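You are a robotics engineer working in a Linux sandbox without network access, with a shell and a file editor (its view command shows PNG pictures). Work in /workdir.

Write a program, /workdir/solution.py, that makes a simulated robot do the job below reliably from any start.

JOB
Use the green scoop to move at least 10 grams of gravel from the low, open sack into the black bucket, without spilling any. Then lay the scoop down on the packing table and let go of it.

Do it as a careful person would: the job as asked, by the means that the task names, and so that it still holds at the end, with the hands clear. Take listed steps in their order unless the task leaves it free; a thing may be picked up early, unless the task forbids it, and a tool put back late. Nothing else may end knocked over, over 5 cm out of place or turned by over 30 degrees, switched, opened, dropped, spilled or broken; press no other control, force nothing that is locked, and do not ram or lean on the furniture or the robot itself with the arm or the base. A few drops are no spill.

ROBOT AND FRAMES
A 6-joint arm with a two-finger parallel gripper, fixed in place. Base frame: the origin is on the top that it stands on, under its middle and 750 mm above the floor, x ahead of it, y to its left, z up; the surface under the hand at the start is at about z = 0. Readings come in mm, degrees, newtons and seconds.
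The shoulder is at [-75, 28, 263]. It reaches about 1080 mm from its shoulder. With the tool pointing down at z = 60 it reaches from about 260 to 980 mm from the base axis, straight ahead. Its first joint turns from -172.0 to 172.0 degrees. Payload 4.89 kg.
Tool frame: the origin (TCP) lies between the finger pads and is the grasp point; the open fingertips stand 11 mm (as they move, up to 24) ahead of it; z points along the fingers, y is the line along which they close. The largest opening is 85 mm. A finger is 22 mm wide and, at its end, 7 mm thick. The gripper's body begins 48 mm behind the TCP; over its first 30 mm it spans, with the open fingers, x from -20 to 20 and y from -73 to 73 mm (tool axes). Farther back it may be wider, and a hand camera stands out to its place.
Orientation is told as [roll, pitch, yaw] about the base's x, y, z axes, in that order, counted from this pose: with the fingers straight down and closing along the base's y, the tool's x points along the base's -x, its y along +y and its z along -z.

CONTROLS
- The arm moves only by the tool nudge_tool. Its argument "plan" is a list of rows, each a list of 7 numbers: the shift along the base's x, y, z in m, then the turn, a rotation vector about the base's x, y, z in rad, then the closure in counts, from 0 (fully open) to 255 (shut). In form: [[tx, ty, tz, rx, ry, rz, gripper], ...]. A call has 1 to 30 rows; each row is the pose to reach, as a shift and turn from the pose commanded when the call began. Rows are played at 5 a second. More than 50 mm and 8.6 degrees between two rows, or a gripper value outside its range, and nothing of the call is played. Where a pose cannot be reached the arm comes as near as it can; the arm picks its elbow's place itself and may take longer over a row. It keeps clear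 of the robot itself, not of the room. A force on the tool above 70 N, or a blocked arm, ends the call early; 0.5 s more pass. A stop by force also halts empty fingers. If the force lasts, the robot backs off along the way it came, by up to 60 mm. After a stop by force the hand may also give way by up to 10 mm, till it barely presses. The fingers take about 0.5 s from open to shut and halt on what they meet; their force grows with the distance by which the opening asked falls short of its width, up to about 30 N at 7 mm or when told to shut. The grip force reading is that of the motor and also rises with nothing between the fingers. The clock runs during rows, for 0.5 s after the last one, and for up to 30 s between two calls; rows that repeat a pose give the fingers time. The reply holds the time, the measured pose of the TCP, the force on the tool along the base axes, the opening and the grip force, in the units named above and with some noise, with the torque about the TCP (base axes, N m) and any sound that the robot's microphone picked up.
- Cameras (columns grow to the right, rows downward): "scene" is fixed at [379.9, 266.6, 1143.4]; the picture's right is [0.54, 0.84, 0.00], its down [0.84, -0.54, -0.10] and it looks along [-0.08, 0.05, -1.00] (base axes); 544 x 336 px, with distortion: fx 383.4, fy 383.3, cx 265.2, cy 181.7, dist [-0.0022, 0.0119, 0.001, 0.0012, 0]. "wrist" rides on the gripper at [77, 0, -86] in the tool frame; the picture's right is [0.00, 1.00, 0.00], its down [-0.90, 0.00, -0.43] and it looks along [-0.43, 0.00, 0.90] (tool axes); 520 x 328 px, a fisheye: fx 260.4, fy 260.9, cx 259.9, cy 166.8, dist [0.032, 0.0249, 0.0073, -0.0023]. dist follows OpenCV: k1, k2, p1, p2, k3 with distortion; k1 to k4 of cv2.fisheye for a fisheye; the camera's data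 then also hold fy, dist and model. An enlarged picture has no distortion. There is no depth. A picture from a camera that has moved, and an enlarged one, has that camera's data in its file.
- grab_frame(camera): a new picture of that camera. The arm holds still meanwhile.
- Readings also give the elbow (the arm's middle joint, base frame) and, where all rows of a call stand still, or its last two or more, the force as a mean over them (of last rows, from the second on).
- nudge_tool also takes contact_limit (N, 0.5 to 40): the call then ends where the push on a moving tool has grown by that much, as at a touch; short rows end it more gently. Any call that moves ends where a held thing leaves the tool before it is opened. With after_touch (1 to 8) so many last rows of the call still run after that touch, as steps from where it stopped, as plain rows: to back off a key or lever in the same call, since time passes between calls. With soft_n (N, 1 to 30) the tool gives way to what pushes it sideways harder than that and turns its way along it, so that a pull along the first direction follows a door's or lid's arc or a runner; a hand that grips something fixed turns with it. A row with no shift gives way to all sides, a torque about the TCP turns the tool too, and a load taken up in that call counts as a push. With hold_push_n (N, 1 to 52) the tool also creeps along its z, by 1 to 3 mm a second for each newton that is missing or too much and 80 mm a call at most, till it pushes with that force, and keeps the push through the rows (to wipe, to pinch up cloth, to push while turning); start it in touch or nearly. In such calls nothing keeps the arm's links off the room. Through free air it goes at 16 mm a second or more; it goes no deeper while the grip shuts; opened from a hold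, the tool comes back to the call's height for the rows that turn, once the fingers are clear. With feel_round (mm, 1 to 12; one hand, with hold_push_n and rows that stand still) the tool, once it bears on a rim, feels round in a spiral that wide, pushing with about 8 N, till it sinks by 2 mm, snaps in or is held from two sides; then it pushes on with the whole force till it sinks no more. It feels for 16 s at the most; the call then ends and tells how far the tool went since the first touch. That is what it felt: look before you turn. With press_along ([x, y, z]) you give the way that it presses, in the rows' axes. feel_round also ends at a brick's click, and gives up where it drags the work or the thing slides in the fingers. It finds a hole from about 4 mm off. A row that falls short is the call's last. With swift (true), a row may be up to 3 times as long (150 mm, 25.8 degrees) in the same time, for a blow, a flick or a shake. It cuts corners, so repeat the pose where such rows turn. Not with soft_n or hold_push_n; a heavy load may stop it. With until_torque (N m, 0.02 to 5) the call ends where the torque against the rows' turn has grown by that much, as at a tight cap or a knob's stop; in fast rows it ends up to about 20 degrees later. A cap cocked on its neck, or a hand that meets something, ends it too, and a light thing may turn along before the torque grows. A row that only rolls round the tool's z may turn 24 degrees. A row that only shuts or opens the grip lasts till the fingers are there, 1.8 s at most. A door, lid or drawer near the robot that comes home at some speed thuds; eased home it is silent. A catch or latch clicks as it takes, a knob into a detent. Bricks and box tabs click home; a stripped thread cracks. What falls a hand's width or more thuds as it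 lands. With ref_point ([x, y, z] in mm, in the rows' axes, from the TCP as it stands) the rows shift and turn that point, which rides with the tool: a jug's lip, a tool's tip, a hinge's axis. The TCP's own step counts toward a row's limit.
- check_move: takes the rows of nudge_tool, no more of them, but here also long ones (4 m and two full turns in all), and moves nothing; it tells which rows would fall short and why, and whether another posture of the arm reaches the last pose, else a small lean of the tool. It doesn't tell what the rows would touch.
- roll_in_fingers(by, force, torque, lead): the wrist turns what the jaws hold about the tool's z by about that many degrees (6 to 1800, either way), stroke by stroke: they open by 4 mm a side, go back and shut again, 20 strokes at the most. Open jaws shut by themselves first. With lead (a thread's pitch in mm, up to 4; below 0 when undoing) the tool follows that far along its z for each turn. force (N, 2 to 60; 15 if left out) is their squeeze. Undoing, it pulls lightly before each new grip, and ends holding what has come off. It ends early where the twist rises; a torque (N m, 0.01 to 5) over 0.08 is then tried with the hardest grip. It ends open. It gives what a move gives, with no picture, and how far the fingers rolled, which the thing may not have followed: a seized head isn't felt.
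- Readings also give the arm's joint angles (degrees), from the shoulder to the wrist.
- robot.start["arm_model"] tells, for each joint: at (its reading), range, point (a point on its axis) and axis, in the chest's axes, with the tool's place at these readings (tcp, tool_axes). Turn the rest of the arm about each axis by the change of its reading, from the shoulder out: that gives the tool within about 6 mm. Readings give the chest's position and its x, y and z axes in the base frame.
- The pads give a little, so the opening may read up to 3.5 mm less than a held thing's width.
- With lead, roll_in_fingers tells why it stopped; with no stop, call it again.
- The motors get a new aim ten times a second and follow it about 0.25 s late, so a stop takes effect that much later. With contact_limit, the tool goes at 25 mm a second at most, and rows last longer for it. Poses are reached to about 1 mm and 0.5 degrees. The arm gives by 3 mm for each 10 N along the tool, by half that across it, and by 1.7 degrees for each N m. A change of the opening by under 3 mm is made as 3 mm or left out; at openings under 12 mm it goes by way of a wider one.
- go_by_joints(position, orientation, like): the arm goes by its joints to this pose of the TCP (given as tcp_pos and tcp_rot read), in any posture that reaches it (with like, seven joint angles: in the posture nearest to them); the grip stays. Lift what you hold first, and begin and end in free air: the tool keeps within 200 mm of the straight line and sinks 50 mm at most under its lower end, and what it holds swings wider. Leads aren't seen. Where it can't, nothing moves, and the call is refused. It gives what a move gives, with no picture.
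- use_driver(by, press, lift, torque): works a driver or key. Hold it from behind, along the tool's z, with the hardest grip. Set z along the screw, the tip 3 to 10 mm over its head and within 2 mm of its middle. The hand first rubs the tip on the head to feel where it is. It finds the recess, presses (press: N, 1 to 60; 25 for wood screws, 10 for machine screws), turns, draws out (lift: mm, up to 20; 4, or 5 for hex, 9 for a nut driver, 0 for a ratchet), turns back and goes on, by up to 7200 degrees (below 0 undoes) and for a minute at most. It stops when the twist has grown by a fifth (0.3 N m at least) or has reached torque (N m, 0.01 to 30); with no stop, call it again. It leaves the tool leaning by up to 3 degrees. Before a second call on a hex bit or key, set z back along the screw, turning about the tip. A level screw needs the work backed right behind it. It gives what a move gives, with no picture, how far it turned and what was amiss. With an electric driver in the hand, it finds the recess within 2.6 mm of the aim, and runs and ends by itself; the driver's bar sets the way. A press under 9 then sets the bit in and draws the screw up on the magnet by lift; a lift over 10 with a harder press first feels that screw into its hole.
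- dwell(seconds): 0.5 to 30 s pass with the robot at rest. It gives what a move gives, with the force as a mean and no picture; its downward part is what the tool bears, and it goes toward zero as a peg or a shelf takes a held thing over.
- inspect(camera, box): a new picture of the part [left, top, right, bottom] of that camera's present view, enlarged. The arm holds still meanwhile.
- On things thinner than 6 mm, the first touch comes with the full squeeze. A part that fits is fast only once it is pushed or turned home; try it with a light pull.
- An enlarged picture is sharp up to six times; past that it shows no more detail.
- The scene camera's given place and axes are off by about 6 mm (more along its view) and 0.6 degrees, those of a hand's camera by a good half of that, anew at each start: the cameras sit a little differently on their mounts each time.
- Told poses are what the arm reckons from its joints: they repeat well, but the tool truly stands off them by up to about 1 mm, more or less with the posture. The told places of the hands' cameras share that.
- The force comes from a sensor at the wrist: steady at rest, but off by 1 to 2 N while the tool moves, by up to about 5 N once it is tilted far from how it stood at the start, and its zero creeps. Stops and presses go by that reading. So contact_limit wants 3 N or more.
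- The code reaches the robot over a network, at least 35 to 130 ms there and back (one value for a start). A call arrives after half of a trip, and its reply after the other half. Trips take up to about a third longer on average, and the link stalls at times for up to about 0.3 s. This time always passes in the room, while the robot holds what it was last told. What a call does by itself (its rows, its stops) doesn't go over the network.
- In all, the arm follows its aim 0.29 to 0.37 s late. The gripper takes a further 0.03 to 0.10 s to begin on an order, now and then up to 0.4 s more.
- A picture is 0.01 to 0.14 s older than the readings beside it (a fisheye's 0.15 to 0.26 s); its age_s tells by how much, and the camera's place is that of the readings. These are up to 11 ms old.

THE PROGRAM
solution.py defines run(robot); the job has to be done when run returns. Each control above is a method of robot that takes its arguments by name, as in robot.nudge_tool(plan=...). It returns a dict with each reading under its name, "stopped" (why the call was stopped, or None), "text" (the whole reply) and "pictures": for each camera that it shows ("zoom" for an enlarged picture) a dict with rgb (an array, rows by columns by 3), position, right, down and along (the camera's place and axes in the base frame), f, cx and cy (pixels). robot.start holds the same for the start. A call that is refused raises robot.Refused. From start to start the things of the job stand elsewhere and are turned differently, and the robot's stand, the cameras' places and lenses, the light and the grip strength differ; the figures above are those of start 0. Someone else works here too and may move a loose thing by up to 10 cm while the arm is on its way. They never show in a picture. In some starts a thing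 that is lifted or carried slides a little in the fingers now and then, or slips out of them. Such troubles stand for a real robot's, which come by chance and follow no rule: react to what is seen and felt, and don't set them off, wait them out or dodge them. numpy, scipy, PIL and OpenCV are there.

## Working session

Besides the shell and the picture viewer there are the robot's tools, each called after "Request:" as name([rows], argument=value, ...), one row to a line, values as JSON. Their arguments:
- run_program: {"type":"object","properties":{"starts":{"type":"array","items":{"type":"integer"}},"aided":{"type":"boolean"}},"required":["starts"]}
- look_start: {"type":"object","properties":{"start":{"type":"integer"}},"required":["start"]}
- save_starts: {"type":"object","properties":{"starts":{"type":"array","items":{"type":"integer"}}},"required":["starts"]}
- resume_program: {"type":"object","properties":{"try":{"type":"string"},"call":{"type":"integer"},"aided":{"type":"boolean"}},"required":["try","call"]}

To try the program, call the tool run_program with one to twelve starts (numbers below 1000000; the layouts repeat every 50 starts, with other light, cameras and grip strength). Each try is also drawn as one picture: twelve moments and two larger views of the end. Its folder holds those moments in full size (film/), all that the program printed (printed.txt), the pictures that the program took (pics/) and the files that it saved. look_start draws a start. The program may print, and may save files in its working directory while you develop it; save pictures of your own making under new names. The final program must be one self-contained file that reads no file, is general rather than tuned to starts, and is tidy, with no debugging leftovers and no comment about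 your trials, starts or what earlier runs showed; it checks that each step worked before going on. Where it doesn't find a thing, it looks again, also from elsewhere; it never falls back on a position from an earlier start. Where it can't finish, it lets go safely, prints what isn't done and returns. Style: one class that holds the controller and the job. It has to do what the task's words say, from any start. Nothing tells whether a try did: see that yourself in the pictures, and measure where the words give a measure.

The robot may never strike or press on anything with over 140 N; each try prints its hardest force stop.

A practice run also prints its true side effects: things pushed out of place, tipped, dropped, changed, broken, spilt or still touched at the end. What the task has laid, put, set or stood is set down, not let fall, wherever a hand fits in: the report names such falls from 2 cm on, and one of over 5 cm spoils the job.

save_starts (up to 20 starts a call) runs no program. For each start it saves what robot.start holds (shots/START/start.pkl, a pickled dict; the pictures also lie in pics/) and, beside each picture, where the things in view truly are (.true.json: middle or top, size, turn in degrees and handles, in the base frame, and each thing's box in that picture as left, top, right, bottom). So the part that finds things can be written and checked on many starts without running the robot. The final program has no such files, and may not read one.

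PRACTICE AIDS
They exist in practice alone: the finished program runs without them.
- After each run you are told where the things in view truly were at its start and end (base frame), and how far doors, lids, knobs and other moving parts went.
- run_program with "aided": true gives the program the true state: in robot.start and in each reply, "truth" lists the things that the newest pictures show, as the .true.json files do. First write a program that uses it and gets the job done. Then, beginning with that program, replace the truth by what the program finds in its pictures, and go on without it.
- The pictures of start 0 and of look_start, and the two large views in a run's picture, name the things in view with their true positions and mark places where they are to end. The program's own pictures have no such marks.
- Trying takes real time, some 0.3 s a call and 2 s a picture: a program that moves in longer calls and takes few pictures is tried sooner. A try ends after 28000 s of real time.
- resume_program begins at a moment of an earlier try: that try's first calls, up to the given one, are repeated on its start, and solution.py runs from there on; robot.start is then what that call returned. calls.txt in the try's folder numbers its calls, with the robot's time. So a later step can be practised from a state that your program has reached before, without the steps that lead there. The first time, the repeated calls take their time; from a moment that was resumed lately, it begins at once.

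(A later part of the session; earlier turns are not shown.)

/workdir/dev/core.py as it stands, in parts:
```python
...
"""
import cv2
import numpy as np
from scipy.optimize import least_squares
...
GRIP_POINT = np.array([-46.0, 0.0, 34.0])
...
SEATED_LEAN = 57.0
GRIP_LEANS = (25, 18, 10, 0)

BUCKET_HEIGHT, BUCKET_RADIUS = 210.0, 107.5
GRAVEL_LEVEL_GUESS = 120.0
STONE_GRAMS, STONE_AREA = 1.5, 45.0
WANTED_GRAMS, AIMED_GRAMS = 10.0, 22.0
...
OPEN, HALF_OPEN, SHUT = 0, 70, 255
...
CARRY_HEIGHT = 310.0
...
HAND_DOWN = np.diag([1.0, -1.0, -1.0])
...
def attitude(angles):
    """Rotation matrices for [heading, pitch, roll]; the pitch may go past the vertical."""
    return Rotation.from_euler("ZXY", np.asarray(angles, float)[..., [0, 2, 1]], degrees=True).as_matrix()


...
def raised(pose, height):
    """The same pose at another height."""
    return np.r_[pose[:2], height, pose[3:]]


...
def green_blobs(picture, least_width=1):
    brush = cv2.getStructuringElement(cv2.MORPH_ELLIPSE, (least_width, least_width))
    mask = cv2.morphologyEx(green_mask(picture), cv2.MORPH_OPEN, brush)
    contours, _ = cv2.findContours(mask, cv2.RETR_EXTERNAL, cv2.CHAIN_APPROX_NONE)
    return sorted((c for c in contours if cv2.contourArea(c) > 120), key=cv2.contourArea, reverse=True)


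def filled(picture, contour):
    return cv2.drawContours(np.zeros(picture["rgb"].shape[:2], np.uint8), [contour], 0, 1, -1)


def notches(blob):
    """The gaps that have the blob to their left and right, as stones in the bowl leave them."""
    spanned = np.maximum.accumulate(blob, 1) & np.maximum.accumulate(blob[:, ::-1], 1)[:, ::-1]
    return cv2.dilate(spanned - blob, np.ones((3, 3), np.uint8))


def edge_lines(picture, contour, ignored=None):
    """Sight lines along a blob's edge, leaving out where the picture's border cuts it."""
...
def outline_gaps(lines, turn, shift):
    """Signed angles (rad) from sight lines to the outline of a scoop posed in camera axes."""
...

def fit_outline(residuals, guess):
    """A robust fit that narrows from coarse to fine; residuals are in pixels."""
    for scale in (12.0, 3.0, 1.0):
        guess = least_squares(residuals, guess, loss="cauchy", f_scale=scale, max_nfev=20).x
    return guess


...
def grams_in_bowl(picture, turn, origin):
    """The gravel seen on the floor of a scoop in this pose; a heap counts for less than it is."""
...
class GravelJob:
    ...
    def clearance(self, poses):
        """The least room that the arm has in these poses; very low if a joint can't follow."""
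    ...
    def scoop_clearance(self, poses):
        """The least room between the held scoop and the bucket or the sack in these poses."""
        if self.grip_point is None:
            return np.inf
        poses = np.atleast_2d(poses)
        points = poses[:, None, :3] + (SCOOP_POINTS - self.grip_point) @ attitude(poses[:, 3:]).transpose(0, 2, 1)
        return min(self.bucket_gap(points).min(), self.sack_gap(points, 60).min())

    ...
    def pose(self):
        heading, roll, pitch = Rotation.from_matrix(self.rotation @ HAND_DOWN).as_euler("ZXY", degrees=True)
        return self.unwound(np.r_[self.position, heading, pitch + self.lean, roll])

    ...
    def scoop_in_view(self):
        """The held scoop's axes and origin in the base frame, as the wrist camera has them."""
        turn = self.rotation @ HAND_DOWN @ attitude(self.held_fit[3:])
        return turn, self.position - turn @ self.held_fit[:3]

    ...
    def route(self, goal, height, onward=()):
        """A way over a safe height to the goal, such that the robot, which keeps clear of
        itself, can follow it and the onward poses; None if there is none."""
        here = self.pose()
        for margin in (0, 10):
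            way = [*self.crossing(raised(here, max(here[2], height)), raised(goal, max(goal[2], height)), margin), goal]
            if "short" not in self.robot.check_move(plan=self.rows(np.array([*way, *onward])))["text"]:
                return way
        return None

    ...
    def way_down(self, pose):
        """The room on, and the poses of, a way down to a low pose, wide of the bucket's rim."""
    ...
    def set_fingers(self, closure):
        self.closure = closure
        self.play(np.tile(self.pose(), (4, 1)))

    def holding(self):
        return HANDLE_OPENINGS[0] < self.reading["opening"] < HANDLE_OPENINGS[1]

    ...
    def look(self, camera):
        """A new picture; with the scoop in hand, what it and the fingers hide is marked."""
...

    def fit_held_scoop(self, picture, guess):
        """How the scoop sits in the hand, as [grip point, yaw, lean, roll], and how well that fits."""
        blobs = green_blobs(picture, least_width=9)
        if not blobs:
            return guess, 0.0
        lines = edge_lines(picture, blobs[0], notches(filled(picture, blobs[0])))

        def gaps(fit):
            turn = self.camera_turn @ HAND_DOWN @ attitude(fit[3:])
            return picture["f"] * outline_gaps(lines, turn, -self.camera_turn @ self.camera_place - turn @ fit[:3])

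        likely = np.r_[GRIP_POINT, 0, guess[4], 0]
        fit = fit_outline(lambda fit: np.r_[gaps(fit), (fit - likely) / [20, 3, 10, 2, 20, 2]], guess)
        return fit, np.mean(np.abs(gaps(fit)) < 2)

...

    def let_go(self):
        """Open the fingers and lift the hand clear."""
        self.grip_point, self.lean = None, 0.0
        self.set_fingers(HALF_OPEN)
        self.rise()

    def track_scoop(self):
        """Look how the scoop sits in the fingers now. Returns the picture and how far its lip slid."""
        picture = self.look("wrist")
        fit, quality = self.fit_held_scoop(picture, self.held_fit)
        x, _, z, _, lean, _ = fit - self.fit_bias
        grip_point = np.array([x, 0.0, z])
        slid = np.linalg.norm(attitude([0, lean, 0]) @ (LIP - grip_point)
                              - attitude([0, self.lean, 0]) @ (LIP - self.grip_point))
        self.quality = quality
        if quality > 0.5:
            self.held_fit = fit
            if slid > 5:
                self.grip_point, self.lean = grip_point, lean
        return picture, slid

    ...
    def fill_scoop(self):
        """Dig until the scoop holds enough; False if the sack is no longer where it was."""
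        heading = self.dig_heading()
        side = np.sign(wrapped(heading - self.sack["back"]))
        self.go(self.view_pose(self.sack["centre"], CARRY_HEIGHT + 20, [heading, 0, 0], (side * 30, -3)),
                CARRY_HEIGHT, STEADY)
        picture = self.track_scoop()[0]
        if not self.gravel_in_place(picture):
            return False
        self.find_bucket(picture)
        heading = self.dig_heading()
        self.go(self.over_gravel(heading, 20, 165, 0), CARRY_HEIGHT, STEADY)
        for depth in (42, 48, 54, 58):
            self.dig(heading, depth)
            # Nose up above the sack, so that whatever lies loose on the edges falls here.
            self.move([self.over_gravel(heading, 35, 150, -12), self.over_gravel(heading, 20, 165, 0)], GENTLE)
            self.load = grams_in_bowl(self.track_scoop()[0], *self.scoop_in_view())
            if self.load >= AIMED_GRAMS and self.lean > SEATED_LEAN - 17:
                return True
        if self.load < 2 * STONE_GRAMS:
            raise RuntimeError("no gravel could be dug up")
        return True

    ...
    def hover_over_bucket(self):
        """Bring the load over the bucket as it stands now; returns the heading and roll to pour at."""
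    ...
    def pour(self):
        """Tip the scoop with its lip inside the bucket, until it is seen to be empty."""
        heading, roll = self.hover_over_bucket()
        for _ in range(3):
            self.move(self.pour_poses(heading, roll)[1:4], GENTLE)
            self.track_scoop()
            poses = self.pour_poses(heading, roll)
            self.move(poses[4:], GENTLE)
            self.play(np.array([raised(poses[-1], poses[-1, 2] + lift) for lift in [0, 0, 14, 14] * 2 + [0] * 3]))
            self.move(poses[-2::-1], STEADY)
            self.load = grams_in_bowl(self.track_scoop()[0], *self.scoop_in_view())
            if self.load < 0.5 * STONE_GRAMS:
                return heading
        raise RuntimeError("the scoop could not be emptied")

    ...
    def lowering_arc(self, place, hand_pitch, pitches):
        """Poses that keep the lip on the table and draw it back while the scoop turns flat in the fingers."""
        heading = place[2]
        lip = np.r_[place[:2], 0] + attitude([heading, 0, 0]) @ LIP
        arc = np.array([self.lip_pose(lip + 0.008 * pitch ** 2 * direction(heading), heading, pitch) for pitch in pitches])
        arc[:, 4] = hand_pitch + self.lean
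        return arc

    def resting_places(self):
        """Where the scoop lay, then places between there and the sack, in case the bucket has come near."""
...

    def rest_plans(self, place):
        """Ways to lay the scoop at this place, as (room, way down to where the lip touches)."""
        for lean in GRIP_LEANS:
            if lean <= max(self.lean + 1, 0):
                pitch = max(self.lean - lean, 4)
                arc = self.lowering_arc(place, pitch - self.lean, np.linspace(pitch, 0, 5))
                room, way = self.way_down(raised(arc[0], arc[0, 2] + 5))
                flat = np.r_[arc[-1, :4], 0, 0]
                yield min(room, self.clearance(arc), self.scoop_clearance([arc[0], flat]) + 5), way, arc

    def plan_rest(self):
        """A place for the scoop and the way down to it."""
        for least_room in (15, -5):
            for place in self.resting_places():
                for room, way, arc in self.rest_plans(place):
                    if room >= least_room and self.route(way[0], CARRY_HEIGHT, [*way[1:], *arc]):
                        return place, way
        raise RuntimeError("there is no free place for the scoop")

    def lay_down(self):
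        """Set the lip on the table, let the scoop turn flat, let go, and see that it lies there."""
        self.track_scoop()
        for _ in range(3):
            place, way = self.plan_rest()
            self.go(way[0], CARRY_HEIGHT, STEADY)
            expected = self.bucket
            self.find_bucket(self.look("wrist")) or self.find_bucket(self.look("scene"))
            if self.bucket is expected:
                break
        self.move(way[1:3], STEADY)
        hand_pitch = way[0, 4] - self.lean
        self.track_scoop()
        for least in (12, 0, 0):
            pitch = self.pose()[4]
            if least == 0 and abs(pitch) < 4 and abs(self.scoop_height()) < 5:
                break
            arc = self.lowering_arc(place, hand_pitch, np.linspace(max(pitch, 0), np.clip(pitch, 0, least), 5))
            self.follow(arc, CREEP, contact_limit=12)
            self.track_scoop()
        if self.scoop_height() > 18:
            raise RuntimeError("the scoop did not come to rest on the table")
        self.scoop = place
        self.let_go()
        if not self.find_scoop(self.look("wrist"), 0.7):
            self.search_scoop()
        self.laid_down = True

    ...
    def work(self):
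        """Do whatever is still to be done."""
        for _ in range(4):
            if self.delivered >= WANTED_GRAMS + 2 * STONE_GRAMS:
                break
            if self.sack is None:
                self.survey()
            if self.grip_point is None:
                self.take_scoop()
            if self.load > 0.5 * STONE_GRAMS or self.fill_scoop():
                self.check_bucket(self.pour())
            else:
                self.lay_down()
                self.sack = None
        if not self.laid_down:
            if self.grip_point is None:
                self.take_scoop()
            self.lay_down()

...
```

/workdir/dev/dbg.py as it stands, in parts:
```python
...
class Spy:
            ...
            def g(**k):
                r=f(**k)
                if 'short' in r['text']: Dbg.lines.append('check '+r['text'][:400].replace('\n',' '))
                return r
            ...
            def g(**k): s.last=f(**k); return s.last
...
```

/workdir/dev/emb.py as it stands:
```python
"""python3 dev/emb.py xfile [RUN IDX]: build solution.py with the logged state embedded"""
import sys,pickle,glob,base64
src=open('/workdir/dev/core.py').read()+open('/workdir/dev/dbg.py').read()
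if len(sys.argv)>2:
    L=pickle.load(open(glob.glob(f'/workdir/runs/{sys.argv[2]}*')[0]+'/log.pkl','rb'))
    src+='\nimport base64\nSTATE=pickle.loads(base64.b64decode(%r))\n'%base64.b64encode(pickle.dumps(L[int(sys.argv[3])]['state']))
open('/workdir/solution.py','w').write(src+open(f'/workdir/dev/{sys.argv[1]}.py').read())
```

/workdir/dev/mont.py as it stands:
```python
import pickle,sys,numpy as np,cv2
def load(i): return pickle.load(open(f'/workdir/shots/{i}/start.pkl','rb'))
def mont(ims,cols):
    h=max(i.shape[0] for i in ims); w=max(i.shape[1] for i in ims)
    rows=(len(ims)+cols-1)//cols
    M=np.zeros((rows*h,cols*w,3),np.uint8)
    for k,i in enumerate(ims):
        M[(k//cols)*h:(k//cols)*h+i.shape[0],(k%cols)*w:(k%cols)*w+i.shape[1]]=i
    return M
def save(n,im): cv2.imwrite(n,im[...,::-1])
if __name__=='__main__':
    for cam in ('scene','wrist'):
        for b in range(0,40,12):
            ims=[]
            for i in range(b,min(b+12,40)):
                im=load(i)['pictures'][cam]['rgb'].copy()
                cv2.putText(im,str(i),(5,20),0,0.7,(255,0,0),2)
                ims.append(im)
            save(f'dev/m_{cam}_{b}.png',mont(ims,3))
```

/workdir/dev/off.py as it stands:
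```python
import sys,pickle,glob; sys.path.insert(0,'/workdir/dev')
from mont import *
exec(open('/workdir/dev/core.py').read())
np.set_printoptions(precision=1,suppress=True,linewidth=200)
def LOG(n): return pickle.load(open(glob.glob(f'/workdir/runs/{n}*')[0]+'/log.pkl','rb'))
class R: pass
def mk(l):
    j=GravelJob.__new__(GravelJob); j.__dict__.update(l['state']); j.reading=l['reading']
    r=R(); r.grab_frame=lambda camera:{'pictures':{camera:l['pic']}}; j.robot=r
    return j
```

View /workdir/dev/a.png

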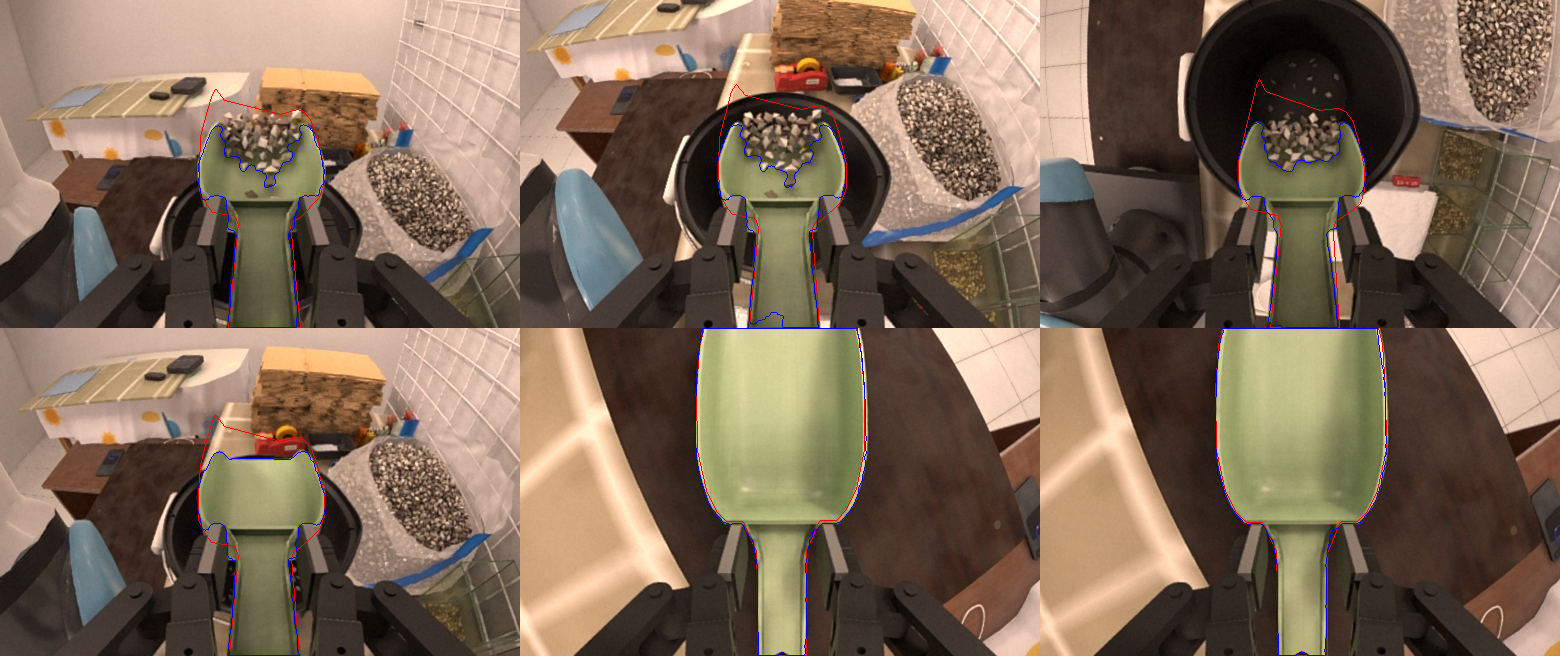

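```bash
cd /workdir; python3 - <<'EOF'
s=open('dev/core.py').read()
def rep(a,b,n=1):
    global s
    assert s.count(a)==n,(a,s.count(a))
    s=s.replace(a,b)
def between(a,b,new):
    global s
    i=s.index(a); k=s.index(b,i); s=s[:i]+new+s[k:]
rep('''    """The gaps that have the blob to their left and right, as stones in the bowl leave them."""
    spanned = np.maximum.accumulate(blob, 1) & np.maximum.accumulate(blob[:, ::-1], 1)[:, ::-1]
''','''    """The deep gaps that have the blob to their left and right, as stones in the bowl leave them."""
    spanned = np.maximum.accumulate(blob, 1) & np.maximum.accumulate(blob[:, ::-1], 1)[:, ::-1]
    shallow = np.argmax(blob.any(1)) + 14
    spanned[:shallow] = blob[:shallow]
''')
rep("def fit_outline(residuals, guess):","def fit_outline(residuals, guess, bounds=(-np.inf, np.inf)):")
rep('least_squares(residuals, guess, loss="cauchy"','least_squares(residuals, guess, bounds=bounds, loss="cauchy"')
between("    def fit_held_scoop(self","    def let_go(self",'''    def fit_held_scoop(self, picture, guess, usual, play):
        """How the scoop sits in the hand, as [grip point, yaw, lean, roll], and how well that fits."""
        blobs = green_blobs(picture, least_width=9)
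        lines = edge_lines(picture, blobs[0], notches(filled(picture, blobs[0]))) if blobs else []
        if len(lines) < 60:
            return guess, 0.0

        def gaps(fit):
            turn = self.camera_turn @ HAND_DOWN @ attitude(fit[3:])
            return picture["f"] * outline_gaps(lines, turn, -self.camera_turn @ self.camera_place - turn @ fit[:3])

        fit = fit_outline(lambda fit: np.r_[gaps(fit), (fit - usual) / [20, 3, 10, 2, 50, 2]],
                          np.clip(guess, usual - 0.9 * play, usual + 0.9 * play), (usual - play, usual + play))
        return fit, np.mean(np.abs(gaps(fit)) < 2)

    def close_on_handle(self):
        """Grip, and note the view of the scoop while it still lies flat; False if it sits badly."""
        self.set_fingers(SHUT)
        planned = np.r_[GRIP_POINT, 0, -self.pose()[4], 0]
        self.held_fit, quality = self.fit_held_scoop(self.look("wrist"), planned, planned, 2 * GRIP_TOLERANCE)
        self.fit_bias = self.held_fit - planned
        if not self.holding() or quality < 0.5 or (np.abs(self.fit_bias) > GRIP_TOLERANCE).any():
            return False
        self.grip_point, self.lean, self.laid_down = GRIP_POINT, planned[4], False
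        return True

''')
rep("fit, quality = self.fit_held_scoop(picture, self.held_fit)","fit, quality = self.fit_held_scoop(picture, self.held_fit, np.r_[GRIP_POINT, 0, 35, 0] + self.fit_bias, GRIP_PLAY)")
rep('''GRIP_LEANS = (25, 18, 10, 0)
''','''GRIP_LEANS = (25, 18, 10, 0)
# For [grip point, yaw, lean, roll]: how far a new grip may be off, and how far the jaws let it slide.
GRIP_TOLERANCE = np.array([14.0, 8.0, 12.0, 6.0, 6.0, 8.0])
GRIP_PLAY = np.array([80.0, 2.0, 45.0, 4.5, 80.0, 3.5])
''')
rep('''            if "short" not in self.robot.check_move(plan=self.rows(np.array([*way, *onward])))["text"]:
                return way
''','''            # A rotation vector of nearly a full turn has no steady axis, so the check stops before that.
            rows = takewhile(lambda row: np.linalg.norm(row[3:6]) < 5.3, self.rows(np.array([*way, *onward])))
            if "short" not in self.robot.check_move(plan=list(rows))["text"]:
                return way
''')
rep("import cv2\n","from itertools import takewhile\n\nimport cv2\n")
between("    def rest_plans(self","    def lay_down(self",'''    def rest_plans(self, place):
        """Ways to lay the scoop at this place, best first: (room, way down, arc to flat)."""
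        plans = []
        for lean in GRIP_LEANS:
            if lean <= max(self.lean + 1, 0):
                pitch = max(self.lean - lean, 4)
                arc = self.lowering_arc(place, pitch - self.lean, np.linspace(pitch, 0, 5))
                room, way = self.way_down(raised(arc[0], arc[0, 2] + 5))
                flat = np.r_[arc[-1, :4], 0, 0]
                room = min(room, self.clearance(arc), self.scoop_clearance([arc[0], flat]) + 5)
                plans.append((min(room, 15) + 0.3 * lean, room, way, arc))
        return [plan[1:] for plan in sorted(plans, key=lambda plan: -plan[0])]

    def plan_rest(self):
        """A place for the scoop and the way down to it; the place where it lay is known to be free."""
        for least_room in (15, 0):
            for place in self.resting_places():
                for room, way, arc in self.rest_plans(place):
                    roomy = room >= least_room - (12 if place is self.scoop else 0)
                    if roomy and self.route(way[0], CARRY_HEIGHT, [*way[1:], *arc]):
                        return place, way
        raise RuntimeError("there is no free place for the scoop")

''')
open('dev/core.py','w').write(s)
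EOF
cat > dev/t12.py <<'EOF'
from off import *
def truth(l):
    for t in l['truth'] or []:
        if t['name']=='plastic scoop': return t
for run in sys.argv[1:]:
 for path in sorted(glob.glob(f'/workdir/runs/{run}*')):
  L=pickle.load(open(path+'/log.pkl','rb')); bias=None; E=[]; G=[]
  for i,l in enumerate(L):
    if l['state']['held_fit'] is None and not (i+1<len(L) and L[i+1]['state']['held_fit'] is not None): continue
    if l['pic'].get('model')!='fisheye': continue
    j=mk(l)
    if bias is None:
        planned=np.r_[GRIP_POINT,0,-j.pose()[4],0]; prev,q=j.fit_held_scoop(l['pic'],planned,planned,2*GRIP_TOLERANCE); bias=prev-planned; continue
    if j.grip_point is None: continue
    f,q=j.fit_held_scoop(l['pic'],prev,np.r_[GRIP_POINT,0,35,0]+bias,GRIP_PLAY); prev=f; g=f-bias
    turn=j.rotation@HAND_DOWN@attitude([0,g[4],0]); c=j.position+turn@(np.array([-g[0],0,21.5-g[2]])); t=truth(l)
    if t: E.append((i,q,np.linalg.norm(c-t['centre']),abs(np.degrees(np.arccos(turn[2,2]))-t['tilt'])))
    j.held_fit=f
    if l['tag'] in('pour','lay_down','check_bucket'): G.append(round(grams_in_bowl(l['pic'],*j.scoop_in_view()),1))
  E=np.array(E)
  if len(E): print(path[-11:],'bias',bias,'q min %.2f'%E[:,1].min(),'pos max %.1f@%d'%(E[:,2].max(),E[E[:,2].argmax(),0]),'ang max %.1f@%d'%(E[:,3].max(),E[E[:,3].argmax(),0]),np.array(G[:8]))
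EOF
cd dev; time python3 t12.py 017 015
```

```text
017_start10 bias [ 0.1  5.3  3.   2.9 -3.1 -0.5] q min 0.58 pos max 5.0@16 ang max 2.9@14 [31.8  0.   0.   0.   0.   0.   0.   0. ]
017_start11 bias [ 0.5 -0.4  3.1 -2.8 -0.9  3.6] q min 0.70 pos max 5.9@21 ang max 5.6@19 [57.   0.   0.   0.   0.   0.   2.2  2.9]
017_start12 bias [ 4.5 -3.6  6.1 -1.5 -2.9  0. ] q min 0.72 pos max 10.9@22 ang max 2.0@29 [21.8  0.   0.   0.   0.   0.   0.   0. ]
017_start13 bias [-0.1  2.   5.   0.8 -0.9  2.3] q min 0.59 pos max 8.9@21 ang max 6.9@19 [85.1  1.2  1.7  1.   1.5  1.   1.3  1.5]
017_start14 bias [-1.3  0.4  4.1 -0.9 -2.4 -1.5] q min 0.65 pos max 4.8@16 ang max 2.7@14 [39.1  0.   0.   0.   0.   0.   0.   0. ]
/017_start4 bias [ 5.1 -2.   5.8 -1.2 -1.7 -0.1] q min 0.86 pos max 5.8@15 ang max 1.6@14 [0. 0. 0. 0. 0.]
/017_start7 bias [ 6.5 -1.4 10.1 -1.5 -1.9  0.2] q min 0.70 pos max 14.5@16 ang max 2.5@14 [30.3  0.   0.   0.   0.   0.   0.   0. ]
/017_start9 bias [-0.7 -2.1  5.4 -0.9 -2.8 -0.9] q min 0.63 pos max 4.2@16 ang max 4.1@14 [60.2  0.   0.   0.   0.   0.   0.   0. ]
/015_start0 bias [ 0.2  3.   6.5  0.3 -2.8  0.6] q min 0.74 pos max 5.2@21 ang max 2.4@28 [29.5  0.   0.   0.   0.   0.   0. ]
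/015_start1 bias [ 8.5 -0.2 11.  -1.3 -2.5 -0.7] q min 0.68 pos max 13.4@19 ang max 2.2@28 [41.1  0.   0.   0.   0.   0.   0. ]
/015_start2 bias [ 3.5 -0.4  7.4 -0.6 -2.9 -0.4] q min 0.63 pos max 10.5@22 ang max 3.4@20 [40.2  0.   0.   0.   0.   0.   0.   0. ]
/015_start4 bias [ 5.7 -2.   6.3 -1.2 -1.8  0. ] q min 0.37 pos max 14.4@14 ang max 10.3@14 [43.4  0.   0.   0.   0.   0.   0.   0. ]
/015_start5 bias [-1.3 -2.3  4.8  2.1 -1.4  2.3] q min 0.65 pos max 4.2@29 ang max 3.9@20 [46.  0.  0.  0.  0.  0.  0.  0.]
/015_start6 bias [ 0.1 -1.3  3.7 -0.7 -4.5  0.1] q min 0.62 pos max 5.9@16 ang max 3.7@27 [38.8  0.   0.   0.   0.   0.   0. ]
/015_start8 bias [-0.7 -2.1  8.5  0.1 -3.4 -1.9] q min 0.76 pos max 5.8@30 ang max 3.5@31 [53.6  0.   0.   0.   0.   0.   0.   0. ]
real	0m30.193s
user	0m29.719s
sys	0m0.466s
```

```bash
cd /workdir; python3 - <<'EOF'
s=open('dev/core.py').read()
def rep(a,b,n=1):
    global s
    assert s.count(a)==n,(a,s.count(a))
    s=s.replace(a,b)
rep('''        """Tip the scoop with its lip inside the bucket, until it is seen to be empty."""
        heading, roll = self.hover_over_bucket()
        for _ in range(3):''','''        """Tip the scoop with its lip inside the bucket, once more if gravel is still seen in it."""
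        heading, roll = self.hover_over_bucket()
        for _ in range(2):''')
rep('''            self.load = grams_in_bowl(self.track_scoop()[0], *self.scoop_in_view())
            if self.load < 0.5 * STONE_GRAMS:
                return heading
        raise RuntimeError("the scoop could not be emptied")
''','''            if grams_in_bowl(self.track_scoop()[0], *self.scoop_in_view()) < STONE_GRAMS:
                break
        self.load = 0.0
        return heading
''')
rep("if self.load > 0.5 * STONE_GRAMS or self.fill_scoop():","if self.load > 0 or self.fill_scoop():")
rep('''        if self.load < 2 * STONE_GRAMS:
            raise''','''        if self.load < 2 * STONE_GRAMS:
            self.load = 0.0
            raise''')
open('dev/core.py','w').write(s)
EOF
python3 dev/emb.py full; python3 -c "import solution"
```

```text
(no output)
```

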